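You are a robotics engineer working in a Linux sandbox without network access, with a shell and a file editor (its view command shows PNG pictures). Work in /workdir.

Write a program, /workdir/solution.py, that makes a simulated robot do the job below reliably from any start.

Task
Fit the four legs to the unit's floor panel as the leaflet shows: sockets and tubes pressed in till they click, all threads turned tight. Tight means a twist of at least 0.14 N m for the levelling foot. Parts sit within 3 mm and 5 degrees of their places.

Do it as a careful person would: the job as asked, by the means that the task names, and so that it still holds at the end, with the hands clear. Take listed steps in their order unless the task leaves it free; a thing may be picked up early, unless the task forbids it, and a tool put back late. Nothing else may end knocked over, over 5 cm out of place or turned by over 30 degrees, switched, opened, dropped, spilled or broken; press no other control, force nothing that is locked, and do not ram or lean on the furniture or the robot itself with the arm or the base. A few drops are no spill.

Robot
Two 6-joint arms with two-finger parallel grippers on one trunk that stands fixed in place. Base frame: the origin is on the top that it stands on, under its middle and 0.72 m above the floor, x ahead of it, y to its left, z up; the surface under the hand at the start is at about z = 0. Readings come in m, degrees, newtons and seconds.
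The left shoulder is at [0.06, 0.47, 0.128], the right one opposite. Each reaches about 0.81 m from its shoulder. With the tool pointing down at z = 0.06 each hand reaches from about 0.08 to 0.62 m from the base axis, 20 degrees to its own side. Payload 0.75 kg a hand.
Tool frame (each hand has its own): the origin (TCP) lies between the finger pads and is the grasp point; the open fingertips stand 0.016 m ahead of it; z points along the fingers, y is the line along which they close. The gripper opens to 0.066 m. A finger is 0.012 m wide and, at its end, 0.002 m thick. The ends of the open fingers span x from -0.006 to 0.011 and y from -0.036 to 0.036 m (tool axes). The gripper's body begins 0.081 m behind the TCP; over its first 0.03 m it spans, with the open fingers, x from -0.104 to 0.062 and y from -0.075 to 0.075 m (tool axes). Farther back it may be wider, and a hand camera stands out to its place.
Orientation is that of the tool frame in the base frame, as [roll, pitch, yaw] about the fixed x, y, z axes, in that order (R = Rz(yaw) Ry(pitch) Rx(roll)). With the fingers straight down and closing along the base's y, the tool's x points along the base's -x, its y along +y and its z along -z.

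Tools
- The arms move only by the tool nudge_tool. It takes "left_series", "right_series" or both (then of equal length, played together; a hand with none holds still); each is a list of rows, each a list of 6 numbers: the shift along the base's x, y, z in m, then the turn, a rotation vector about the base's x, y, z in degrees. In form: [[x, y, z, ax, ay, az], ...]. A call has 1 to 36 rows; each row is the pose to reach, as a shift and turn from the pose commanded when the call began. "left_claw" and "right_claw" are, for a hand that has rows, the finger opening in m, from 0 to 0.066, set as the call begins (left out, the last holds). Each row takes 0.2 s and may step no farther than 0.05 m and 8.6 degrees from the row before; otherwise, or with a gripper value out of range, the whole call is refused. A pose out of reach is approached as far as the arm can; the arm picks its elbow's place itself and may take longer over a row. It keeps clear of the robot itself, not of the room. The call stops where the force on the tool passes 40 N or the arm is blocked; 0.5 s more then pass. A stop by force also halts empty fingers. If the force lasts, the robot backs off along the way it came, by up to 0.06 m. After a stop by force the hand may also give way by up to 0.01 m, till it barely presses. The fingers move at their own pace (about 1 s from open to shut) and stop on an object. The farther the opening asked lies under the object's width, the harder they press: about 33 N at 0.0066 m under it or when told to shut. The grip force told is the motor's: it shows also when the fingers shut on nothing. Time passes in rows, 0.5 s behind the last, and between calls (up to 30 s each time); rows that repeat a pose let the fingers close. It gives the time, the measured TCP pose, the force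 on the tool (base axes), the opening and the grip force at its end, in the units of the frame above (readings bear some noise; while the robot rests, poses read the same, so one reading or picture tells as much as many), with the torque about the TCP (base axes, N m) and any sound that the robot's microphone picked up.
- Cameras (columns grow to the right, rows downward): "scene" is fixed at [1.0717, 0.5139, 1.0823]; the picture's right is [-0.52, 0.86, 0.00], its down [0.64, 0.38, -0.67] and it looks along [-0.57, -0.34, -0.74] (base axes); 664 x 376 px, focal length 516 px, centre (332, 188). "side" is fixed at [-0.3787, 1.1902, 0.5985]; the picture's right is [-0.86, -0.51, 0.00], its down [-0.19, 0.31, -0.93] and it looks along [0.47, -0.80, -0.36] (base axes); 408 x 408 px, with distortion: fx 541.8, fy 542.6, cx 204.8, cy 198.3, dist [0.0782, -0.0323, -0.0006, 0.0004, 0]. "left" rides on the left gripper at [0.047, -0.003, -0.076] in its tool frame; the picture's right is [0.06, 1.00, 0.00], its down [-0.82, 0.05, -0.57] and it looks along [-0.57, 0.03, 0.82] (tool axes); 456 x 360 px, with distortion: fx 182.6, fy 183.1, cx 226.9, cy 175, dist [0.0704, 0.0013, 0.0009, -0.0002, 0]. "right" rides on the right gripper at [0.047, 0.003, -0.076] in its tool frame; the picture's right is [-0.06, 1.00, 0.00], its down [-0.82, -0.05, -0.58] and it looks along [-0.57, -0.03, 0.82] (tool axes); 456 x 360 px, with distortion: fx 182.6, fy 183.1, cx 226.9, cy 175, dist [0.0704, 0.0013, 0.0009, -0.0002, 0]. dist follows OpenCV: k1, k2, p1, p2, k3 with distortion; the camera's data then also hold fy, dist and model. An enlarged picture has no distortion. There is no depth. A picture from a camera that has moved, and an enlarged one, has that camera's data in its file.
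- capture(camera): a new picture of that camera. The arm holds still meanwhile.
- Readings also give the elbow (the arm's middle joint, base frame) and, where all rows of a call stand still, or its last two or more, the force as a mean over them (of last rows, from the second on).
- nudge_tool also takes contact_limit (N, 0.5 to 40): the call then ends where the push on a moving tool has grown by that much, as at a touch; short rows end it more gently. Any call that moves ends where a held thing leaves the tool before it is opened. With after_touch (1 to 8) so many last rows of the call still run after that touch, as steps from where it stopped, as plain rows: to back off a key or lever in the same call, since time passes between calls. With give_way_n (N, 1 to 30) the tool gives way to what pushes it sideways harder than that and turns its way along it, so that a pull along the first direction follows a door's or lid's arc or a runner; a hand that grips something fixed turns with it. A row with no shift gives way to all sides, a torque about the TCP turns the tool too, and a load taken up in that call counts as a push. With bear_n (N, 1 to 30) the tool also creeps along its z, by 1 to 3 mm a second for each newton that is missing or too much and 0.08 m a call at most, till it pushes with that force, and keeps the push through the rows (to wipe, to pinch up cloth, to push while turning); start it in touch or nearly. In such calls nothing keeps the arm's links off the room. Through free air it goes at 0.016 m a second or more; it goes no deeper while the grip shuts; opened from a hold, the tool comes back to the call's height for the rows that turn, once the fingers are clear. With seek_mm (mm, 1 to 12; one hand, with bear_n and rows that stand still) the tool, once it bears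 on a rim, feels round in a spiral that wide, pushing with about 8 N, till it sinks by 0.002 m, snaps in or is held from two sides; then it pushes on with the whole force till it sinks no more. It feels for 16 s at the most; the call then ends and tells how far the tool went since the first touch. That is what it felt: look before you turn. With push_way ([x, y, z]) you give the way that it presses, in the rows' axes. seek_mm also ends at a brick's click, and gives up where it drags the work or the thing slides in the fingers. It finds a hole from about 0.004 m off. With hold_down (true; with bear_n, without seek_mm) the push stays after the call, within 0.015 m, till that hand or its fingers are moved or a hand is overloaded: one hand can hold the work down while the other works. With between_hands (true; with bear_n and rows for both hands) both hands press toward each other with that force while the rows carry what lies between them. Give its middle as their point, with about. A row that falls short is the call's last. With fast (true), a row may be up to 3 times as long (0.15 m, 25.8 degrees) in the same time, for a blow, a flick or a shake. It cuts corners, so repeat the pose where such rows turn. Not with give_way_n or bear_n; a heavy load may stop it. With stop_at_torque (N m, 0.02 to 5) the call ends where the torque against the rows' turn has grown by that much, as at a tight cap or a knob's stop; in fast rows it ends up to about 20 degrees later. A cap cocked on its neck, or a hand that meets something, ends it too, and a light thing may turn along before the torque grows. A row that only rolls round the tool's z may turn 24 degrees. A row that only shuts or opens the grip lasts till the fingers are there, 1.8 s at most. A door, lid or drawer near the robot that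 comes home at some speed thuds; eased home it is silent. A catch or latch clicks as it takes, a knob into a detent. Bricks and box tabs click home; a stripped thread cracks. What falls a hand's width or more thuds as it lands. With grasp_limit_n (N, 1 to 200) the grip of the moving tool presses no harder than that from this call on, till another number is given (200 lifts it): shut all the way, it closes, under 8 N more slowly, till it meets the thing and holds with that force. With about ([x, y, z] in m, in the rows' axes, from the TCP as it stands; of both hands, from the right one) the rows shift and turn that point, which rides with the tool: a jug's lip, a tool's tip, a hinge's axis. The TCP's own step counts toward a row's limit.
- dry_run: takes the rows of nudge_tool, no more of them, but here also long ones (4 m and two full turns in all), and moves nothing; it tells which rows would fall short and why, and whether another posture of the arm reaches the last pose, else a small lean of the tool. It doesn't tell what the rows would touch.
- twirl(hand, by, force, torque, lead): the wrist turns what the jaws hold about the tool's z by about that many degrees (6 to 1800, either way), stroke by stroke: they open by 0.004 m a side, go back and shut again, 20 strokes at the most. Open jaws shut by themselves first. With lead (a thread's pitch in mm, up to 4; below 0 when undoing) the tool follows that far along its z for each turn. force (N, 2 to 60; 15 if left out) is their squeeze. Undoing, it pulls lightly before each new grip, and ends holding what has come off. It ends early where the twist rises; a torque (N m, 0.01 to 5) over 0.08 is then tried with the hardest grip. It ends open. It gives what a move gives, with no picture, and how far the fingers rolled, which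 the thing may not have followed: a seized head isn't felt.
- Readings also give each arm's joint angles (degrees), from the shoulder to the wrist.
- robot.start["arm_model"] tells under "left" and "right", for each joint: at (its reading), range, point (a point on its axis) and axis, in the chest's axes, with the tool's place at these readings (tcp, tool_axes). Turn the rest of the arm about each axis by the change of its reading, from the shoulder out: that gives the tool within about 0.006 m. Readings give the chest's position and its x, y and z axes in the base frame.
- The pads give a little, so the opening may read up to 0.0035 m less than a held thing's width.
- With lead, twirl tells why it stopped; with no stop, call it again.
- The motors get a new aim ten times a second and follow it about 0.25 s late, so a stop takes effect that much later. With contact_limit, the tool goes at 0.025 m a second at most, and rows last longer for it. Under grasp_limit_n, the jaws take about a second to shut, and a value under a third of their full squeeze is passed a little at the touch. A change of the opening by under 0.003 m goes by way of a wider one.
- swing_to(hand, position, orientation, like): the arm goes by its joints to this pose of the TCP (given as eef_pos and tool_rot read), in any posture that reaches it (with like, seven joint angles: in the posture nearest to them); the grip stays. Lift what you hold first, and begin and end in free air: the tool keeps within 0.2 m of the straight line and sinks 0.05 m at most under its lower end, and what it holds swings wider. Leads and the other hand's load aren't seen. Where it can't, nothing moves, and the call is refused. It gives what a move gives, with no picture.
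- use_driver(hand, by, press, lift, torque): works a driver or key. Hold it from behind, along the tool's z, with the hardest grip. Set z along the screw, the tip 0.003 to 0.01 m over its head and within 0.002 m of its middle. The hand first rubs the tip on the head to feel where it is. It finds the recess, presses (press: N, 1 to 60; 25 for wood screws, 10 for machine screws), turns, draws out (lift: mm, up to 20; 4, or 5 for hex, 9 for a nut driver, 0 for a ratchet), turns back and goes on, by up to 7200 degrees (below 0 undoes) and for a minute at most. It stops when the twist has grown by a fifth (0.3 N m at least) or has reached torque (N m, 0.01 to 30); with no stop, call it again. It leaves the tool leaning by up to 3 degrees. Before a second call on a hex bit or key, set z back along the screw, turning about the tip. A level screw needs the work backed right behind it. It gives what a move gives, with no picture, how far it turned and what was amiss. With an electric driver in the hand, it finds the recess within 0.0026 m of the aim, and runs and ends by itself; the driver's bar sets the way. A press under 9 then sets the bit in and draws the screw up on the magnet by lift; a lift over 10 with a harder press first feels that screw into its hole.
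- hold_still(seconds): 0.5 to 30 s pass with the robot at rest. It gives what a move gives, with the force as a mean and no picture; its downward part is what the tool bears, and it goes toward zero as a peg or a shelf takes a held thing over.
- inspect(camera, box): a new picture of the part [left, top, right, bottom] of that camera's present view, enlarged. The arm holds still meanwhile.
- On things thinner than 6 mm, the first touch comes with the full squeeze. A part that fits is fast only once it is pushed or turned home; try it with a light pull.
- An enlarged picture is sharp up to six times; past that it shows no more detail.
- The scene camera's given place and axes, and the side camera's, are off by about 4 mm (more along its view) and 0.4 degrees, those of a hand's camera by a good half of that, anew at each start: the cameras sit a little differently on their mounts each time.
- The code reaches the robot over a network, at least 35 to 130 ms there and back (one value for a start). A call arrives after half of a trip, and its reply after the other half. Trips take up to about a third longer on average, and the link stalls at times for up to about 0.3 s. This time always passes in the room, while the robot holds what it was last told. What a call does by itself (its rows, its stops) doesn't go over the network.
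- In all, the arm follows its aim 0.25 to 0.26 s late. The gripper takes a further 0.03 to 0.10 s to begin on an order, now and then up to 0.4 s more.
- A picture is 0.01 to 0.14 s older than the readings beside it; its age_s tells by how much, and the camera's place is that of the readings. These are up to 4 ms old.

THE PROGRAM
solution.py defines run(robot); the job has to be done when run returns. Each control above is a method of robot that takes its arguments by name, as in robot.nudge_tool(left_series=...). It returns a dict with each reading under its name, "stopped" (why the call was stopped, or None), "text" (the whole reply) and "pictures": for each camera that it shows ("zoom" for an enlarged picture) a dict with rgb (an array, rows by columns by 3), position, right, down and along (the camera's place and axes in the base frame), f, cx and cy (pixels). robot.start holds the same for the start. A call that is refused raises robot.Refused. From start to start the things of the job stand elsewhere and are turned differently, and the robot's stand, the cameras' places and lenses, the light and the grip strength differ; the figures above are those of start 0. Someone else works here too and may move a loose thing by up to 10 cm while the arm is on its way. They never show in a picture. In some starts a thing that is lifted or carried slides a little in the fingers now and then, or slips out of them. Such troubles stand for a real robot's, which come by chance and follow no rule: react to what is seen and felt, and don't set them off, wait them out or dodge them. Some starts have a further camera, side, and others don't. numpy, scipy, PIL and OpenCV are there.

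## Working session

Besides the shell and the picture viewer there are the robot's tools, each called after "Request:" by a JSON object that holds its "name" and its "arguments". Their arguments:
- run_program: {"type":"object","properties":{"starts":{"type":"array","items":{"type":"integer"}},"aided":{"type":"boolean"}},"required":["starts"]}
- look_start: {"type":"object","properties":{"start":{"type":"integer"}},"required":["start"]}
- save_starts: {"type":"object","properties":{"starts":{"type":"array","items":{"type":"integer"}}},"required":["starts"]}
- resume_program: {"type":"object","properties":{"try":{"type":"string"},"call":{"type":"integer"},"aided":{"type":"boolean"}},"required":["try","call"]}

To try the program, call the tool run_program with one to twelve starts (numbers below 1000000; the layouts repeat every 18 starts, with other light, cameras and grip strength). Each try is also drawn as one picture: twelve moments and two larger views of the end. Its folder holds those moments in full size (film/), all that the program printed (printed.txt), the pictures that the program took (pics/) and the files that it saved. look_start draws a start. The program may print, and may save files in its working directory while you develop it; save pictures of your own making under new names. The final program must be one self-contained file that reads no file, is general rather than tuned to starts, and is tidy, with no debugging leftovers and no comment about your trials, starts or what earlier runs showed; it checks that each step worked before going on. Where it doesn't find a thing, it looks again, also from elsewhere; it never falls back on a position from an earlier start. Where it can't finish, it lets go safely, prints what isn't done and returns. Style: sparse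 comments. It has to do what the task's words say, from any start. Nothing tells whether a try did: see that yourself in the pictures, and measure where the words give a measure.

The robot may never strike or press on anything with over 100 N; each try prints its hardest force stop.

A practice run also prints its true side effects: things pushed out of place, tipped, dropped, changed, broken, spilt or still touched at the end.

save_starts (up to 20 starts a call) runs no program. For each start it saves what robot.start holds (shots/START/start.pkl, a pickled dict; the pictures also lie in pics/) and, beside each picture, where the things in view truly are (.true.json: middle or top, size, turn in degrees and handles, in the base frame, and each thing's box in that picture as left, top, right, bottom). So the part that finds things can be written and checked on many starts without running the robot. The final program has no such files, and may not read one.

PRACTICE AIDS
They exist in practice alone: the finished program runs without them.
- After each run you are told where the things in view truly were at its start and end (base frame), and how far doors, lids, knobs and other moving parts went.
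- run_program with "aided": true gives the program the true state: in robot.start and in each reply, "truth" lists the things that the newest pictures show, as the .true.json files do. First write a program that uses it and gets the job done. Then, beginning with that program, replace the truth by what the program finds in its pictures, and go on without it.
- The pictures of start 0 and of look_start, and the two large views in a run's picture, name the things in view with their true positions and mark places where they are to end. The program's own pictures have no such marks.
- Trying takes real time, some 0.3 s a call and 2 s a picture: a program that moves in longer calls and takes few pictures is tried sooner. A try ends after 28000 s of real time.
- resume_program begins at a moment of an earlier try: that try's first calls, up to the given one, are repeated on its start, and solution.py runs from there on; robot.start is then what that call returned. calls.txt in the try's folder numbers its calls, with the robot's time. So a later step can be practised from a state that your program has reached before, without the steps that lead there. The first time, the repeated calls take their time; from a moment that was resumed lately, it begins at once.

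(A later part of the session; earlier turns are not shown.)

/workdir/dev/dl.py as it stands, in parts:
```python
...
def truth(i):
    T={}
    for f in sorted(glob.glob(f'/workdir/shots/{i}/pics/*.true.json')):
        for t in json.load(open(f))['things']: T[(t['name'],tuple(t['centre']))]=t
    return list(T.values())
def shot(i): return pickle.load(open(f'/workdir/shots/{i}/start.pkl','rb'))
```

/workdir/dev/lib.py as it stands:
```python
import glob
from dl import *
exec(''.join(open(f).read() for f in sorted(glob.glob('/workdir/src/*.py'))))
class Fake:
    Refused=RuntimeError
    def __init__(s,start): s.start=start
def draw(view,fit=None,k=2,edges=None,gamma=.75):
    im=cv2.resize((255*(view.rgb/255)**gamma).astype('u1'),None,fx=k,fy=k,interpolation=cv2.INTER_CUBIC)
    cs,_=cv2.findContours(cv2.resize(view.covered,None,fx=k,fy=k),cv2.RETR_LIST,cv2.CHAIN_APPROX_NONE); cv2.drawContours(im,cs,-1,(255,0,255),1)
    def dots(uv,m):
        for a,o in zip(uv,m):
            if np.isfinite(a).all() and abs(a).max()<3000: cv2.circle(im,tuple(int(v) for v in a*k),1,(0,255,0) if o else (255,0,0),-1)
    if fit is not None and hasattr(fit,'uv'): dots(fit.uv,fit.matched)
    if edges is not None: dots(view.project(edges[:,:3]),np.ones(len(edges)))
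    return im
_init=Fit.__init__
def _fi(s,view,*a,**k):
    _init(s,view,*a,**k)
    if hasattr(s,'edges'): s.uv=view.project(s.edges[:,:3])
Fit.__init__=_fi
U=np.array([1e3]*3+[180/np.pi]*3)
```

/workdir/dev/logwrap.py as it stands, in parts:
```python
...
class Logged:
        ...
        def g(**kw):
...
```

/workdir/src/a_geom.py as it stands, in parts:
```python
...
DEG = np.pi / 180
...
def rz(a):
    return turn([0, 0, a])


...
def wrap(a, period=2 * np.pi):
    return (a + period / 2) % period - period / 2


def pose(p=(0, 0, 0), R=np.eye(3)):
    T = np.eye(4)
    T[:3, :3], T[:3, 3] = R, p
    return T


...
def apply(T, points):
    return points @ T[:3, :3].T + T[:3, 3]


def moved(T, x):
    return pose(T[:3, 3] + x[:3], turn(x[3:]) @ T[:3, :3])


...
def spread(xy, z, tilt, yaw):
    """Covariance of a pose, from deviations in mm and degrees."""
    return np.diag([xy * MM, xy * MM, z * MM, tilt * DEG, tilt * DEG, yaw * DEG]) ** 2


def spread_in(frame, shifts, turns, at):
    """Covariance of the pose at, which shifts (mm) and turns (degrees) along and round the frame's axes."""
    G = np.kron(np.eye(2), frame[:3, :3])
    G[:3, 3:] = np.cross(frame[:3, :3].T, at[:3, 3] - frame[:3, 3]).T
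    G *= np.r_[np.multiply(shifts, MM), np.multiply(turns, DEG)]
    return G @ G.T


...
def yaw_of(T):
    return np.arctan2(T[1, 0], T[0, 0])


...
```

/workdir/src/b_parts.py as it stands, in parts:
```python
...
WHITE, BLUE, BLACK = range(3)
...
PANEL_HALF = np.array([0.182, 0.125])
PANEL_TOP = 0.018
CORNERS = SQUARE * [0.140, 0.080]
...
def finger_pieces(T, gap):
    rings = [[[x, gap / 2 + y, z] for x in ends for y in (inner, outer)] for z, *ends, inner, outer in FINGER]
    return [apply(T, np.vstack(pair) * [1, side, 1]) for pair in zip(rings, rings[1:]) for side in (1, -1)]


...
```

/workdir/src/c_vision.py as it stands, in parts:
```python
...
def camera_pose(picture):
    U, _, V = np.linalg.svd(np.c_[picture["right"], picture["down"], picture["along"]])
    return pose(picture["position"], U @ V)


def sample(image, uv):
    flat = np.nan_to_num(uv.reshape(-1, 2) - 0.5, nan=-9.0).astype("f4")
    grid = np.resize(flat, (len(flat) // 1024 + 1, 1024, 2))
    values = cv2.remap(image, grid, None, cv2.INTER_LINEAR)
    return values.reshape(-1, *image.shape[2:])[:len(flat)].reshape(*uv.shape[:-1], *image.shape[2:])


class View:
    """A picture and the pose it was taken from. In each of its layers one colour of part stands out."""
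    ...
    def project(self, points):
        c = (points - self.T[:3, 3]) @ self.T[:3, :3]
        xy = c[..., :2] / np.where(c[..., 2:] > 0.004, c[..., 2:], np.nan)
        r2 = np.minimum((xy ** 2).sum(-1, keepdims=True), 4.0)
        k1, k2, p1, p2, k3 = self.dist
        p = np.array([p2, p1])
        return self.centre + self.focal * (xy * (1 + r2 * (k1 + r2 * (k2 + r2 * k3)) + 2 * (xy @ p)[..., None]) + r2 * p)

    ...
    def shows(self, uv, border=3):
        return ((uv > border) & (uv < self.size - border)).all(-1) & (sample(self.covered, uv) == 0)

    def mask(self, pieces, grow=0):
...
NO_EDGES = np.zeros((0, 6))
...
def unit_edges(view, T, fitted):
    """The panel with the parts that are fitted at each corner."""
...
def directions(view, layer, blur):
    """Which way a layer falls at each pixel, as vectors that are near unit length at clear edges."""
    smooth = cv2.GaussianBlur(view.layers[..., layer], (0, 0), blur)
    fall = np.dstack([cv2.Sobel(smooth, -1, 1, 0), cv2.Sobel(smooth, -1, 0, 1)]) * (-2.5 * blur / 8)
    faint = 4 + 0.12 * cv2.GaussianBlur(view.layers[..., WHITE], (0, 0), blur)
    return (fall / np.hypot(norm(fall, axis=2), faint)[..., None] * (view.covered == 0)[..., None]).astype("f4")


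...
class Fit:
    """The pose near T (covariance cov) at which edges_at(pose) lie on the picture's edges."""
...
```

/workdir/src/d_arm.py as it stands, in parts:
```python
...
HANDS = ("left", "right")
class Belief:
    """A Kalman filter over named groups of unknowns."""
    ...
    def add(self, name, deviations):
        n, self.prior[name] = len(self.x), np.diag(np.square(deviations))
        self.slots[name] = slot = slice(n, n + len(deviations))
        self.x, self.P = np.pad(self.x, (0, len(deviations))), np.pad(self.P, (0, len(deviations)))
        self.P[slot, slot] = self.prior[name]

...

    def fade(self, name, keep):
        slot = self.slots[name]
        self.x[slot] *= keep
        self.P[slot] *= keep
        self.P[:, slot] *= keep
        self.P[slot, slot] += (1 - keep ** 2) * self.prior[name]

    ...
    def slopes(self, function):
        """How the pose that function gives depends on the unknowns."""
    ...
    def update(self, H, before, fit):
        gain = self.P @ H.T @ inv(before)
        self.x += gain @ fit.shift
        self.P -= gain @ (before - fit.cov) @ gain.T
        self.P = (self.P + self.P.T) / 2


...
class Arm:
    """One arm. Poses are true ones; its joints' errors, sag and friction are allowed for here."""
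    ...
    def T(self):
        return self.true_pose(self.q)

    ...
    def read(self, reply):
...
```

View /tmp/m1.png

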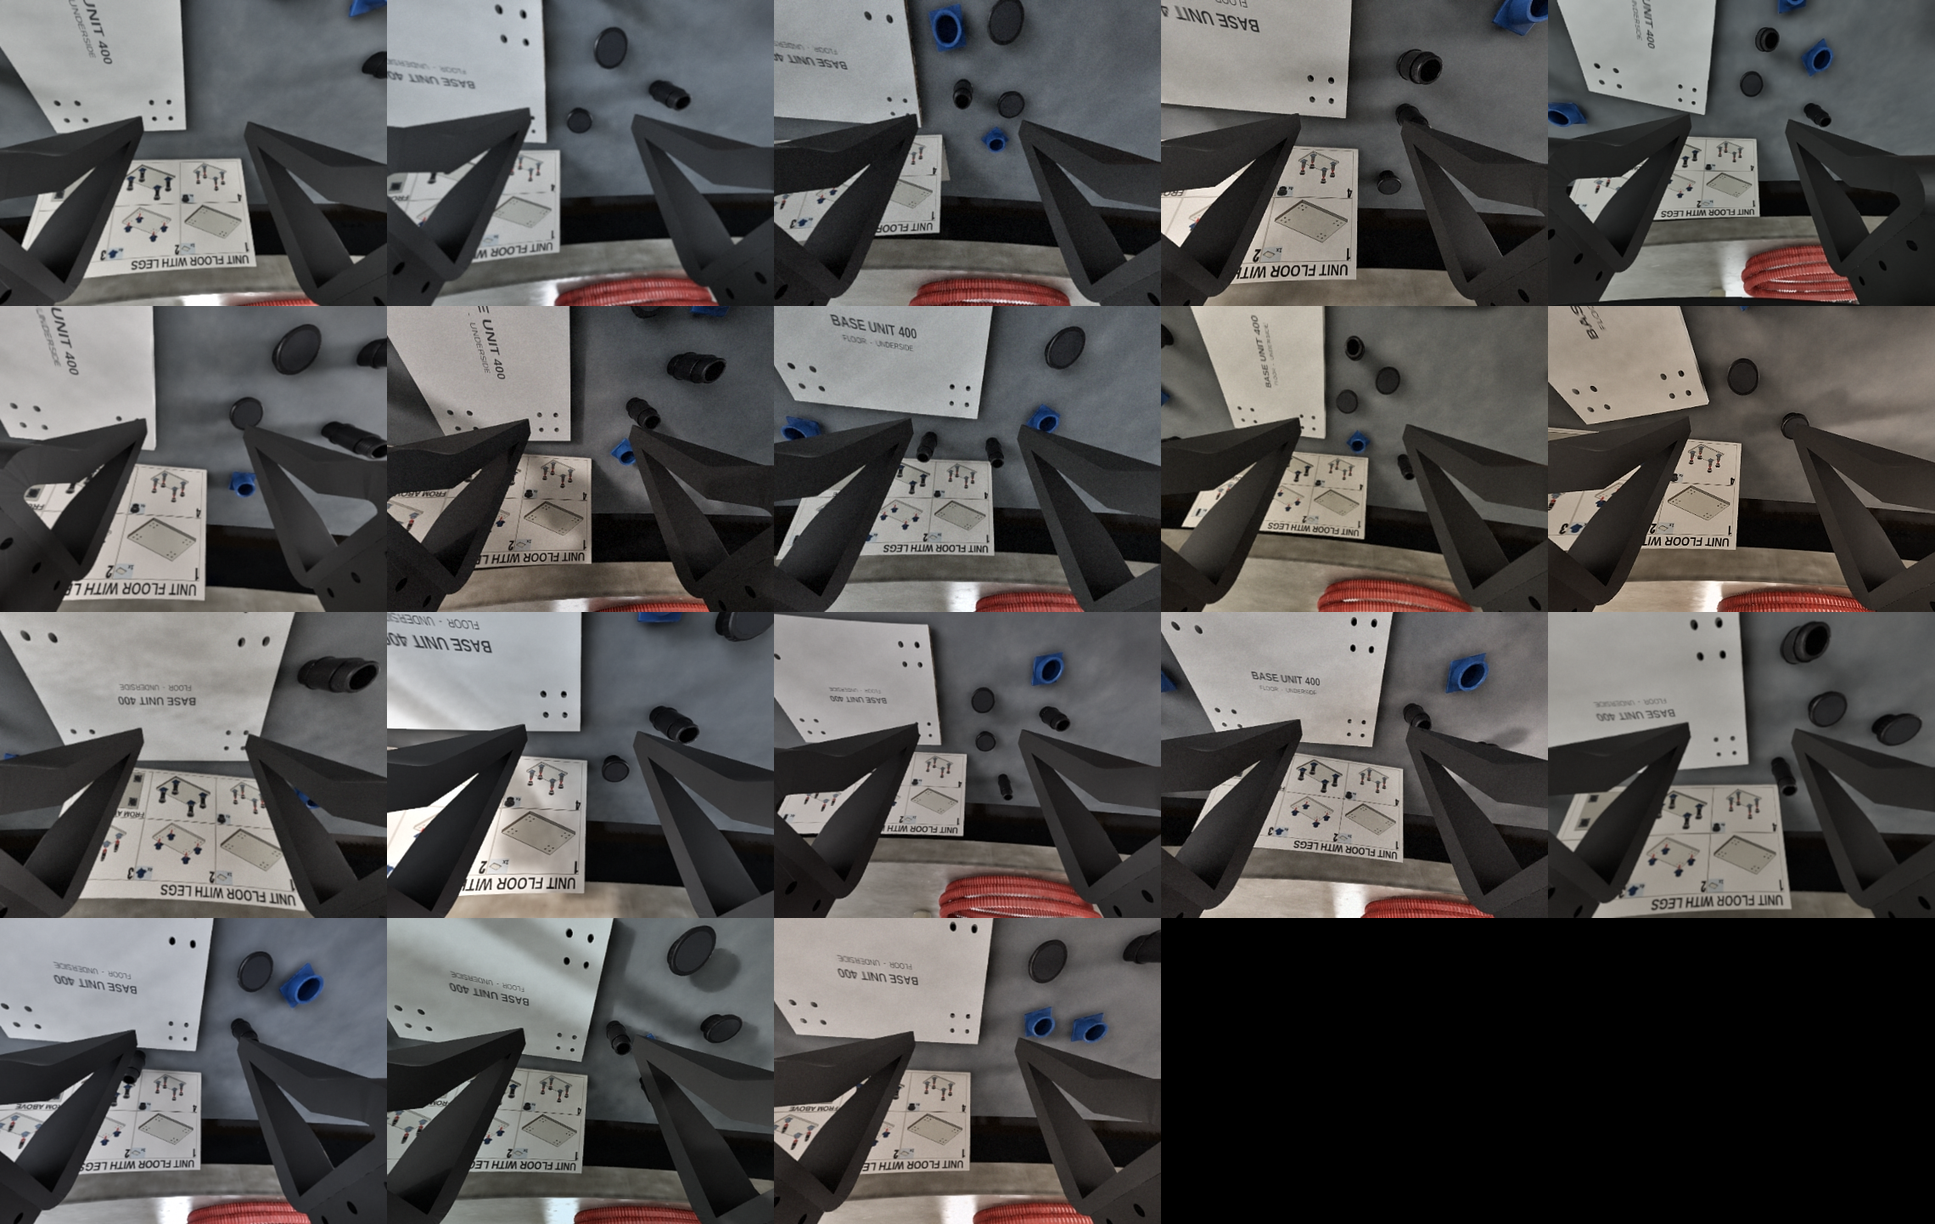

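```bash
cd /workdir && cat >> src/c_vision.py <<'E'

def flat(points):
    return points[..., 0] + 1j * points[..., 1]


def grid(step, x=(-0.02, 0.7), y=(-0.72, 0.72)):
    return np.arange(*x, step)[:, None] + 1j * np.arange(*y, step)


class Plan(View):
    """A view redrawn as if the camera looked straight down, to scan the table in. Places are complex numbers."""

    def __init__(self, view, cell, blur):
        ground = grid(cell, (-0.2, 0.9), (-0.9, 0.9))
        uv = view.project(np.dstack([ground.real, ground.imag, 0 * ground.real]))
        self.cell, self.first, self.eye, self.height = cell, ground[0, 0], flat(view.T[:3, 3]), view.T[2, 3]
        centre = (self.eye - self.first) / cell
        picture = {"rgb": sample(view.rgb, uv), "f": self.height / cell, "cx": centre.imag + 0.5, "cy": centre.real + 0.5}
        super().__init__(picture, pose(view.T[:3, 3], [[0, 1, 0], [1, 0, 0], [0, 0, -1]]))
        self.covered = cv2.dilate(np.pad(~view.shows(uv)[1:-1, 1:-1], 1, constant_values=True).astype("u1"), None)
        self.falls = np.array([flat(directions(self, layer, blur)[..., ::-1]) for layer in range(3)])

    def cells(self, places, z):
        at = (self.eye - self.first + (places - self.eye) * (self.height / (self.height - z))) / self.cell + 0.5 + 0.5j
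        return np.clip(at.real, 0, self.size[1] - 1).astype(int), np.clip(at.imag, 0, self.size[0] - 1).astype(int)

    def scan(self, edges, places, turns):
        """Of edges that are turned and set at each place: what share matches, and what share is in view."""
        i, j = self.cells(places[:, None] + turns[:, None] * flat(edges), edges[:, 2])
        match = (self.falls[edges[:, 5].astype(int), i, j] * np.conj(turns[:, None] * flat(edges[:, [4, 3]]))).real
        return (np.maximum(match, 0) ** 4).mean(1), (self.covered[i, j] == 0).mean(1)


def panel_guesses(view, count):
    plan = Plan(view, 0.005, 1.6)
    along = np.linspace(-0.95, 0.95, 12)
    edges = np.array([[*(PANEL_HALF * (way + s * np.abs(way[::-1]))), PANEL_TOP, *way[::-1], WHITE]
                      for way in np.vstack([np.eye(2), -np.eye(2)]) for s in along])
    places, yaws = grid(0.012, (0.08, 0.6), (-0.5, 0.5)).ravel(), np.arange(0, 180, 4) * DEG
    scans = [plan.scan(edges, places, np.full(len(places), np.exp(1j * yaw))) for yaw in yaws]
    score = np.array([match - 0.3 * shown for match, shown in scans])
    for _ in range(count):
        k, n = np.unravel_index(score.argmax(), score.shape)
        yield score[k, n], np.array([places[n].real, places[n].imag, yaws[k]])
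        score[np.ix_(np.abs(wrap(yaws - yaws[k], np.pi)) < 0.3, np.abs(places - places[n]) < 0.05)] = -1


E
cat > src/e_world.py <<'E'
# The work place

class World:
    def __init__(self, robot):
        self.robot, self.belief = robot, Belief()
        self.arms = {hand: Arm(robot, hand, self.belief) for hand in HANDS}
        self.lenses = robot.start["pictures"]
        self.fixed = [name for name in self.lenses if name not in HANDS]
        for name in self.fixed:
            self.belief.add(name, np.sqrt(spread(6, 6, 0.5, 0.5).diagonal()))
        self.belief.add("panel", [0.015, 0.015, 3 * DEG])
        self.fitted = [0] * 4

    @property
    def panel(self):
        x, y, yaw = self.belief["panel"]
        return pose([x, y, 0], rz(yaw))

    def camera(self, name):
        return self.arms[name].camera() if name in HANDS else moved(camera_pose(self.lenses[name]), self.belief[name])

    def view_of(self, name, picture):
        view = View(picture, self.camera(name))
        view.name = name
        if name in HANDS:
            arm = self.arms[name]
            margin = 0.008 + 25 * self.belief.deviations((name, "camera"))[:3].max()
            view.covered = view.mask(finger_pieces(arm.T, arm.gap), round(view.focal[0] * margin))
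        return view

    def look(self, name, points=None):
        """A new picture, enlarged to the given points."""
        if points is not None:
            lens = View(self.lenses[name], self.camera(name))
            uv = lens.project(points)
            low, high = np.clip(uv.min(0), 0, lens.size), np.clip(uv.max(0), 0, lens.size)
            part = max(((high - low) / lens.size).max(), 1 / 6)
            if np.isfinite(uv).all() and part < 0.8:
                half = part * lens.size / 2
                middle = np.clip((low + high) / 2, half, lens.size - half)
                box = np.r_[middle - half, middle + half].round().astype(int).tolist()
                return self.view_of(name, self.robot.inspect(camera=name, box=box)["pictures"]["zoom"])
        return self.view_of(name, self.robot.capture(camera=name)["pictures"][name])

    def sight_panel(self, view):
        """Correct the belief by where the view shows the panel, if it does."""
        view.T = self.camera(view.name)
        H = self.belief.slopes(lambda: view.T @ inv(self.camera(view.name)) @ self.panel)
        cov = H @ self.belief.P @ H.T
        cov += spread_in(view.T, [0.3] * 3, [0.06 if view.name in HANDS else 0.01] * 3, self.panel)
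        fit = Fit(view, lambda T: unit_edges(view, T, self.fitted), self.panel, cov)
        fit.surprise = np.sqrt(fit.shift @ inv(cov) @ fit.shift)
        fit.good = fit.found > 70 and fit.support > (0.65 if view.name in HANDS else 0.45) and fit.surprise < 5
        if fit.good:
            self.belief.update(H, cov, fit)
            view.T = self.panel @ inv(fit.T) @ view.T
        return fit

    def spot_panel(self, views):
        """Search the views for the panel, wherever it lies; says whether they show it beyond doubt."""
        belief, yaw = self.belief, yaw_of(self.panel)
        before, trials = (belief.x, belief.P), []
        guesses = sorted((guess for view in views for guess in panel_guesses(view, 3)), key=lambda guess: -guess[0])
        for _, (x, y, angle) in guesses[:6]:
            belief.x, belief.P = before[0].copy(), before[1].copy()
            belief.fade("panel", 0)
            belief["panel"][:] = x, y, yaw + wrap(angle - yaw, np.pi)
            fits = [self.sight_panel(view) for view in views]
            fits = [fit if fit.good else self.sight_panel(view) for fit, view in zip(fits, views)]
            seen = np.vstack([NO_EDGES[:, :3]] + [apply(inv(fit.T), fit.edges[fit.matched, :3]) for fit in fits if fit.good])
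            corners = sum((norm(seen[:, :2] - corner, axis=1) < 0.038).sum() > 25 for corner in CORNERS)
            trials.append((len(seen) * (corners >= 2), belief.x, belief.P))
            if corners == 4:
                break
        evidence, belief.x, belief.P = max([(0, *before)] + trials, key=lambda trial: trial[0])
        return evidence > 0


E
python3 - <<'E'
p='/workdir/src/d_arm.py'; s=open(p).read()
s=s.replace('''    def fade(self, name, keep):''','''    def deviations(self, name):
        return np.sqrt(self.P.diagonal()[self.slots[name]])

    def fade(self, name, keep):''')
open(p,'w').write(s)
E
cd dev && cat > tpanel.py <<'E'
from lib import *
import time
for i in range(18):
    s=shot(i); pan=[t for t in truth(i) if 'panel' in t['name']][0]
    for names in(('left','right','scene','side'),('left','right','scene'),('left',)):
        W=World(Fake(s)); t=time.time()
        V=[W.view_of(c,s['pictures'][c]) for c in names]
        if len(names)==4: print(i,[(v.name,[(round(float(g[0]),2),int(1e3*norm(g[1][:2]-pan['centre'][:2]))) for g in panel_guesses(v,2)]) for v in V])
        t=time.time(); ok=W.spot_panel(V); x=W.belief['panel']
        print('    ',len(names),ok,(x[:2]-pan['centre'][:2])*1e3,round(wrap(x[2]/DEG-pan['yaw'],180),1),round(time.time()-t,1),[(f.found,round(f.support,2)) for f in map(W.sight_panel,V)] if ok else '')
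E
python3 tpanel.py
```

```text
0 [('left', [(0.14, 14), (0.13, 92)]), ('right', [(0.12, 16), (0.11, 80)]), ('scene', [(0.37, 18), (0.19, 140)]), ('side', [(0.3, 16), (0.13, 172)])]
     4 True [-0.94  4.8 ] -0.0 1.7 [(107, 0.97), (105, 1.0), (345, 0.85), (334, 0.83)]
     3 True [1.317 4.855] -0.4 1.1 [(107, 0.97), (105, 1.0), (343, 0.85)]
     1 True [ 3.865 -1.986] 2.8 0.7 [(106, 0.96)]
1 [('left', [(0.15, 21), (0.12, 243)]), ('right', [(0.09, 486), (0.07, 211)]), ('scene', [(0.52, 5), (0.08, 79)]), ('side', [(0.36, 16), (0.05, 91)])]
     4 True [ 2.265 -7.836] -0.0 1.7 [(89, 0.81), (21, 1.0), (403, 1.0), (276, 0.68)]
     3 True [ 3.475 -7.625] -0.3 1.1 [(93, 0.85), (21, 1.0), (403, 1.0)]
     1 False [-353.  -48.] -87.0 0.8 
2 [('left', [(0.11, 260), (0.11, 50)]), ('right', [(0.12, 462), (0.09, 403)]), ('scene', [(0.49, 12), (0.22, 62)]), ('side', [(0.5, 0), (0.12, 60)])]
     4 True [5.445 1.811] 0.3 1.4 [(97, 1.0), (0, 0.0), (402, 1.0), (385, 0.95)]
     3 True [7.669 5.462] 0.0 1.1 [(97, 1.0), (0, 0.0), (403, 1.0)]
     1 False [-319.  -52.] -90.0 0.8 
3 [('left', [(0.15, 9), (0.12, 76)]), ('right', [(0.22, 25), (0.13, 84)]), ('scene', [(0.53, 4), (0.12, 89)]), ('side', [(0.32, 4), (0.07, 373)])]
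     4 True [-0.597 -0.527] 0.4 1.4 [(128, 1.0), (257, 1.0), (351, 0.87), (321, 0.79)]
     3 True [-0.703  1.103] 0.3 1.1 [(128, 1.0), (257, 1.0), (351, 0.87)]
     1 False [-311.    5.] -88.0 0.8 
4 [('left', [(0.18, 31), (0.15, 94)]), ('right', [(0.12, 352), (0.1, 125)]), ('scene', [(0.22, 6), (0.08, 78)]), ('side', [(0.19, 52), (0.17, 18)])]
     4 True [0.507 5.723] 0.3 1.5 [(146, 1.0), (29, 1.0), (237, 0.59), (254, 0.63)]
     3 True [1.063 6.503] 0.3 1.2 [(146, 1.0), (29, 1.0), (237, 0.59)]
     1 True [ 7.963 -3.693] 2.8 0.8 [(147, 1.0)]
5 [('left', [(0.12, 91), (0.12, 145)]), ('right', [(0.2, 115), (0.15, 39)]), ('scene', [(0.55, 5), (0.11, 57)]), ('side', [(0.27, 5), (0.1, 55)])]
     4 True [-5.416  4.428] -0.2 1.6 [(47, 0.94), (174, 1.0), (399, 0.99), (284, 0.7)]
     3 True [-5.845  3.605] -0.1 1.2 [(48, 0.96), (174, 1.0), (399, 0.99)]
     1 False [-293.  -21.] 1.0 0.9 
6 [('left', [(0.15, 8), (0.15, 90)]), ('right', [(0.13, 26), (0.12, 62)]), ('scene', [(0.38, 4), (0.09, 73)]), ('side', [(0.54, 4), (0.12, 87)])]
     4 True [ 1.844 -0.411] 0.6 1.6 [(104, 1.0), (174, 0.97), (296, 0.73), (404, 1.0)]
     3 True [ 0.699 -0.764] 0.7 3.9 [(104, 1.0), (174, 0.97), (297, 0.74)]
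     1 False [-249.  -60.] -1.0 1.0 
7 [('left', [(0.21, 6), (0.13, 82)]), ('right', [(0.16, 18), (0.1, 70)]), ('scene', [(0.52, 16), (0.14, 92)]), ('side', [(0.53, 6), (0.11, 66)])]
     4 True [-0.528  2.653] 0.3 1.5 [(225, 1.0), (150, 0.95), (404, 1.0), (402, 1.0)]
     3 True [-0.67   5.208] 0.2 1.0 [(225, 1.0), (153, 0.97), (404, 1.0)]
     1 True [-0.529 -2.497] 0.6 0.8 [(225, 1.0)]
8 [('left', [(0.16, 84), (0.14, 40)]), ('right', [(0.14, 15), (0.12, 83)]), ('scene', [(0.35, 3), (0.12, 177)]), ('side', [(0.38, 15), (0.12, 109)])]
     4 True [0.399 1.204] -0.4 1.4 [(114, 1.0), (110, 0.97), (338, 0.84), (320, 0.79)]
     3 True [2.317 3.434] -0.5 3.5 [(111, 1.0), (109, 0.97), (338, 0.84)]
     1 False [-263.  -77.] 1.0 0.8 
9 [('left', [(0.16, 21), (0.1, 66)]), ('right', [(0.07, 336), (0.06, 343)]), ('scene', [(0.29, 7), (0.12, 80)]), ('side', [(0.44, 7), (0.11, 91)])]
     4 True [-1.957  0.526] -0.3 1.3 [(166, 1.0), (0, 0.0), (310, 0.77), (401, 0.99)]
     3 True [-2.697 -2.654] -0.4 1.0 [(166, 1.0), (0, 0.0), (311, 0.77)]
     1 True [-9.196  5.749] -2.0 0.8 [(166, 1.0)]
10 [('left', [(0.19, 23), (0.12, 83)]), ('right', [(0.16, 5), (0.11, 72)]), ('scene', [(0.26, 5), (0.1, 78)]), ('side', [(0.5, 7), (0.08, 78)])]
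     4 True [-2.142  0.893] 0.3 1.5 [(174, 1.0), (203, 0.98), (261, 0.65), (370, 0.92)]
     3 True [-2.286  1.243] 0.3 1.1 [(174, 1.0), (202, 0.98), (261, 0.65)]
     1 False [-346.  -21.] 89.0 0.6 
11 [('left', [(0.13, 3), (0.09, 108)]), ('right', [(0.16, 11), (0.12, 84)]), ('scene', [(0.45, 3), (0.21, 91)]), ('side', [(0.24, 14), (0.09, 62)])]
     4 True [ 2.463 -0.668] -0.2 1.5 [(118, 1.0), (238, 1.0), (348, 0.86), (243, 0.6)]
     3 True [2.131 0.603] -0.2 3.3 [(118, 1.0), (238, 1.0), (348, 0.86)]
     1 False [-333.   -1.] 85.0 0.8 
12 [('left', [(0.25, 26), (0.13, 47)]), ('right', [(0.31, 8), (0.14, 76)]), ('scene', [(0.34, 9), (0.11, 332)]), ('side', [(0.34, 16), (0.06, 70)])]
     4 True [ 3.326 -0.133] 0.3 1.4 [(248, 1.0), (313, 1.0), (347, 0.86), (331, 0.82)]
     3 True [ 3.649 -0.164] 0.3 1.1 [(248, 1.0), (313, 1.0), (347, 0.86)]
     1 False [-351.  -20.] 88.0 0.7 
13 [('left', [(0.24, 20), (0.14, 103)]), ('right', [(0.17, 6), (0.12, 91)]), ('scene', [(0.36, 6), (0.08, 70)]), ('side', [(0.41, 10), (0.1, 86)])]
     4 True [ 1.817 -0.295] -0.1 1.4 [(289, 0.99), (164, 0.91), (298, 0.74), (365, 0.9)]
     3 True [ 0.872 -1.838] -0.1 1.0 [(289, 0.99), (158, 0.88), (298, 0.74)]
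     1 True [-0.414  1.999] -1.1 0.5 [(290, 0.99)]
14 [('left', [(0.18, 27), (0.14, 63)]), ('right', [(0.11, 459), (0.08, 352)]), ('scene', [(0.25, 4), (0.12, 79)]), ('side', [(0.43, 9), (0.11, 69)])]
     4 True [-2.61  -1.728] 0.5 1.5 [(151, 0.84), (37, 1.0), (284, 0.7), (402, 1.0)]
     3 True [-3.929 -2.16 ] 0.8 3.2 [(161, 0.9), (37, 1.0), (285, 0.71)]
     1 True [13.355 -0.787] 6.0 0.6 [(153, 0.85)]
15 [('left', [(0.17, 22), (0.11, 92)]), ('right', [(0.15, 4), (0.13, 89)]), ('scene', [(0.44, 13), (0.15, 64)]), ('side', [(0.33, 7), (0.08, 403)])]
     4 True [-1.55   0.628] 0.1 1.4 [(195, 0.94), (174, 1.0), (389, 0.96), (353, 0.71)]
     3 True [-1.467  1.506] 0.1 1.0 [(195, 0.94), (174, 1.0), (389, 0.96)]
     1 True [-8.231 -1.553] -3.0 0.7 [(198, 0.95)]
16 [('left', [(0.19, 25), (0.13, 101)]), ('right', [(0.16, 11), (0.12, 74)]), ('scene', [(0.5, 2), (0.29, 77)]), ('side', [(0.37, 13), (0.12, 86)])]
     4 True [3.647 1.705] -0.4 1.5 [(229, 0.97), (184, 1.0), (398, 0.99), (329, 0.81)]
     3 True [3.708 2.755] -0.6 1.1 [(229, 0.97), (184, 1.0), (398, 0.99)]
     1 True [-4.738  5.382] -4.1 0.8 [(229, 0.97)]
17 [('left', [(0.19, 7), (0.13, 65)]), ('right', [(0.12, 19), (0.08, 82)]), ('scene', [(0.4, 7), (0.11, 71)]), ('side', [(0.45, 14), (0.1, 74)])]
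     4 True [3.708 2.159] -0.2 1.4 [(212, 1.0), (132, 1.0), (316, 0.78), (381, 0.94)]
     3 True [2.071 2.155] -0.2 1.1 [(212, 1.0), (132, 1.0), (318, 0.79)]
     1 True [-1.7    2.476] -1.6 0.7 [(212, 1.0)]
```

```bash
cd /workdir; ls; ls src dev runs; wc -l src/*.py dev/*.py; cat src/a_geom.py src/b_parts.py
```

```text
dev
mont.py
pics
runs
shots
solution.py
src
start0
dev:
cmp.py
dims.py
dims2.py
dl.py
e1.py
e2.py
e3.py
e4.py
e5.py
e6.py
fing.py
fing2.py
fing3.py
held.py
kin0.py
lay.py
lib.py
logwrap.py
pnp0.py
rings.py
rp5.py
rp6.py
stiff.py
stiff2.py
tpanel.py

runs:
002_start1
003_start17
004_start17
004_start3
005_start17
006_start17
007_start17
008_start17
009_start17

src:
a_geom.py
b_parts.py
c_vision.py
d_arm.py
e_world.py
   90 src/a_geom.py
   58 src/b_parts.py
  262 src/c_vision.py
  247 src/d_arm.py
   78 src/e_world.py
    8 dev/cmp.py
   18 dev/dims.py
   34 dev/dims2.py
   39 dev/dl.py
   48 dev/e1.py
   39 dev/e2.py
   66 dev/e3.py
   62 dev/e4.py
   31 dev/e5.py
   33 dev/e6.py
   10 dev/fing.py
   15 dev/fing2.py
   11 dev/fing3.py
   14 dev/held.py
   30 dev/kin0.py
   18 dev/lay.py
   21 dev/lib.py
   43 dev/logwrap.py
   62 dev/pnp0.py
   17 dev/rings.py
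   17 dev/rp5.py
   18 dev/rp6.py
   27 dev/stiff.py
    4 dev/stiff2.py
   10 dev/tpanel.py
 1430 total
import cv2
import numpy as np
from numpy.linalg import inv, norm

DEG = np.pi / 180
MM = 1e-3
UP = np.array([0.0, 0.0, 1.0])
DOWNWARD = np.diag([-1.0, 1.0, -1.0])


# Geometry

def turn(v):
    return cv2.Rodrigues(np.asarray(v, float))[0]


def rx(a):
    return turn([a, 0, 0])


def ry(a):
    return turn([0, a, 0])


def rz(a):
    return turn([0, 0, a])


def turn_vector(R):
    v = np.array([R[2, 1] - R[1, 2], R[0, 2] - R[2, 0], R[1, 0] - R[0, 1]]) / 2
    return v if np.trace(R) > 2.9999 else cv2.Rodrigues(np.ascontiguousarray(R))[0].ravel()


def turn_onto(a, b):
    v = np.cross(a, b)
    return turn(v / max(norm(v), 1e-12) * np.arctan2(norm(v), a @ b))


def wrap(a, period=2 * np.pi):
    return (a + period / 2) % period - period / 2


def pose(p=(0, 0, 0), R=np.eye(3)):
    T = np.eye(4)
    T[:3, :3], T[:3, 3] = R, p
    return T


def raised(T, dz):
    return pose(UP * dz) @ T


def apply(T, points):
    return points @ T[:3, :3].T + T[:3, 3]


def moved(T, x):
    return pose(T[:3, 3] + x[:3], turn(x[3:]) @ T[:3, :3])


def between(A, B):
    """The shift and turn that take pose A to pose B."""
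    return np.r_[B[:3, 3] - A[:3, 3], turn_vector(B[:3, :3] @ A[:3, :3].T)]


def spread(xy, z, tilt, yaw):
    """Covariance of a pose, from deviations in mm and degrees."""
    return np.diag([xy * MM, xy * MM, z * MM, tilt * DEG, tilt * DEG, yaw * DEG]) ** 2


def spread_in(frame, shifts, turns, at):
    """Covariance of the pose at, which shifts (mm) and turns (degrees) along and round the frame's axes."""
    G = np.kron(np.eye(2), frame[:3, :3])
    G[:3, 3:] = np.cross(frame[:3, :3].T, at[:3, 3] - frame[:3, 3]).T
    G *= np.r_[np.multiply(shifts, MM), np.multiply(turns, DEG)]
    return G @ G.T


def tilt_of(T):
    return np.arccos(np.clip(T[2, 2], -1, 1))


def yaw_of(T):
    return np.arctan2(T[1, 0], T[0, 0])


def flat_distance(A, B):
    return norm(A[:2, 3] - B[:2, 3])


# The parts, as convex pieces (mm); each one's origin is under its middle

SQUARE = np.array([[1, 1], [-1, 1], [-1, -1], [1, -1]])
WHITE, BLUE, BLACK = range(3)


def lathe(*profile, at=(0, 0), sides=48):
    a = np.arange(sides) * 2 * np.pi / sides
    return MM * np.vstack([np.c_[at[0] + r * np.cos(a), at[1] + r * np.sin(a), np.full(sides, z)] for r, z in profile])


def plate(half, low, high, bevel):
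    inner = half - bevel
    rings = [(inner, inner, low), (inner, inner, high)]
    rings += [(x, y, z) for x, y in ((half, inner), (inner, half)) for z in (low + bevel, high - bevel)]
    return MM * np.array([[sx * x, sy * y, z] for sx, sy in SQUARE for x, y, z in rings])


PIECES = {
    "socket": [lathe((21.5, 15), (21.5, 39.6), (21.1, 40)), plate(25.8, 10, 15.6, 1)]
    + [lathe((3, 0), (4.25, 1.3), (4.25, 11), at=16 * s, sides=16) for s in SQUARE],
    "tube": [lathe((14.8, 0), (16.2, 1.5), (16.2, 24.4)), lathe((19.1, 24.4), (19.1, 28)),
             lathe((17.2, 28), (17.2, 70.4)), lathe((14.6, 70), (14.6, 88), (12.7, 90))],
    "foot": [lathe((19.2, 0), (19.2, 24)), lathe((27.3, 24), (27.3, 34.5), (26, 36))],
}
KINDS = tuple(PIECES)
BORE = {"socket": (16.9, 38.2), "tube": (10.9, 89.8), "foot": (14.6, 0)}
SEAT = {"socket": 0.008, "tube": 0.024, "foot": 0.094}
SHOWING = {"socket": slice(2), "tube": slice(1, 4), "foot": slice(2)}
COLOUR = {"socket": BLUE, "tube": BLACK, "foot": BLACK}
HEIGHT = {"socket": 0.040, "tube": 0.090, "foot": 0.036}
GRIP_HEIGHT = {"socket": 0.0345, "tube": 0.047, "foot": 0.034}
GRIP_WIDTH = {"socket": 0.0426, "tube": 0.0344, "foot": 0.0546}

PANEL_HALF = np.array([0.182, 0.125])
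PANEL_TOP = 0.018
CORNERS = SQUARE * [0.140, 0.080]
HOLES = SQUARE * 0.016
HOLE_RADIUS = 0.005

# A finger's cross sections: z, the two ends in x, the inner and outer face in y
FINGER = MM * np.array([[15.6, -2, 7.2, -0.2, 1.3], [-10, -11, 12.5, 2.6, 11.5], [-38, -21, 19, 5.6, 24],
                        [-46, -24, 25.5, 6.3, 26], [-56, -27, 23, 7, 30], [-60, -19, 19, 7, 30], [-75, -19, 15, 7, 30]])


def finger_pieces(T, gap):
    rings = [[[x, gap / 2 + y, z] for x in ends for y in (inner, outer)] for z, *ends, inner, outer in FINGER]
    return [apply(T, np.vstack(pair) * [1, side, 1]) for pair in zip(rings, rings[1:]) for side in (1, -1)]


def pieces_at(kind, T):
    return [apply(T, piece) for piece in PIECES[kind]]


def seat(panel, corner, kind):
    return panel @ pose([*CORNERS[corner], SEAT[kind]])
```

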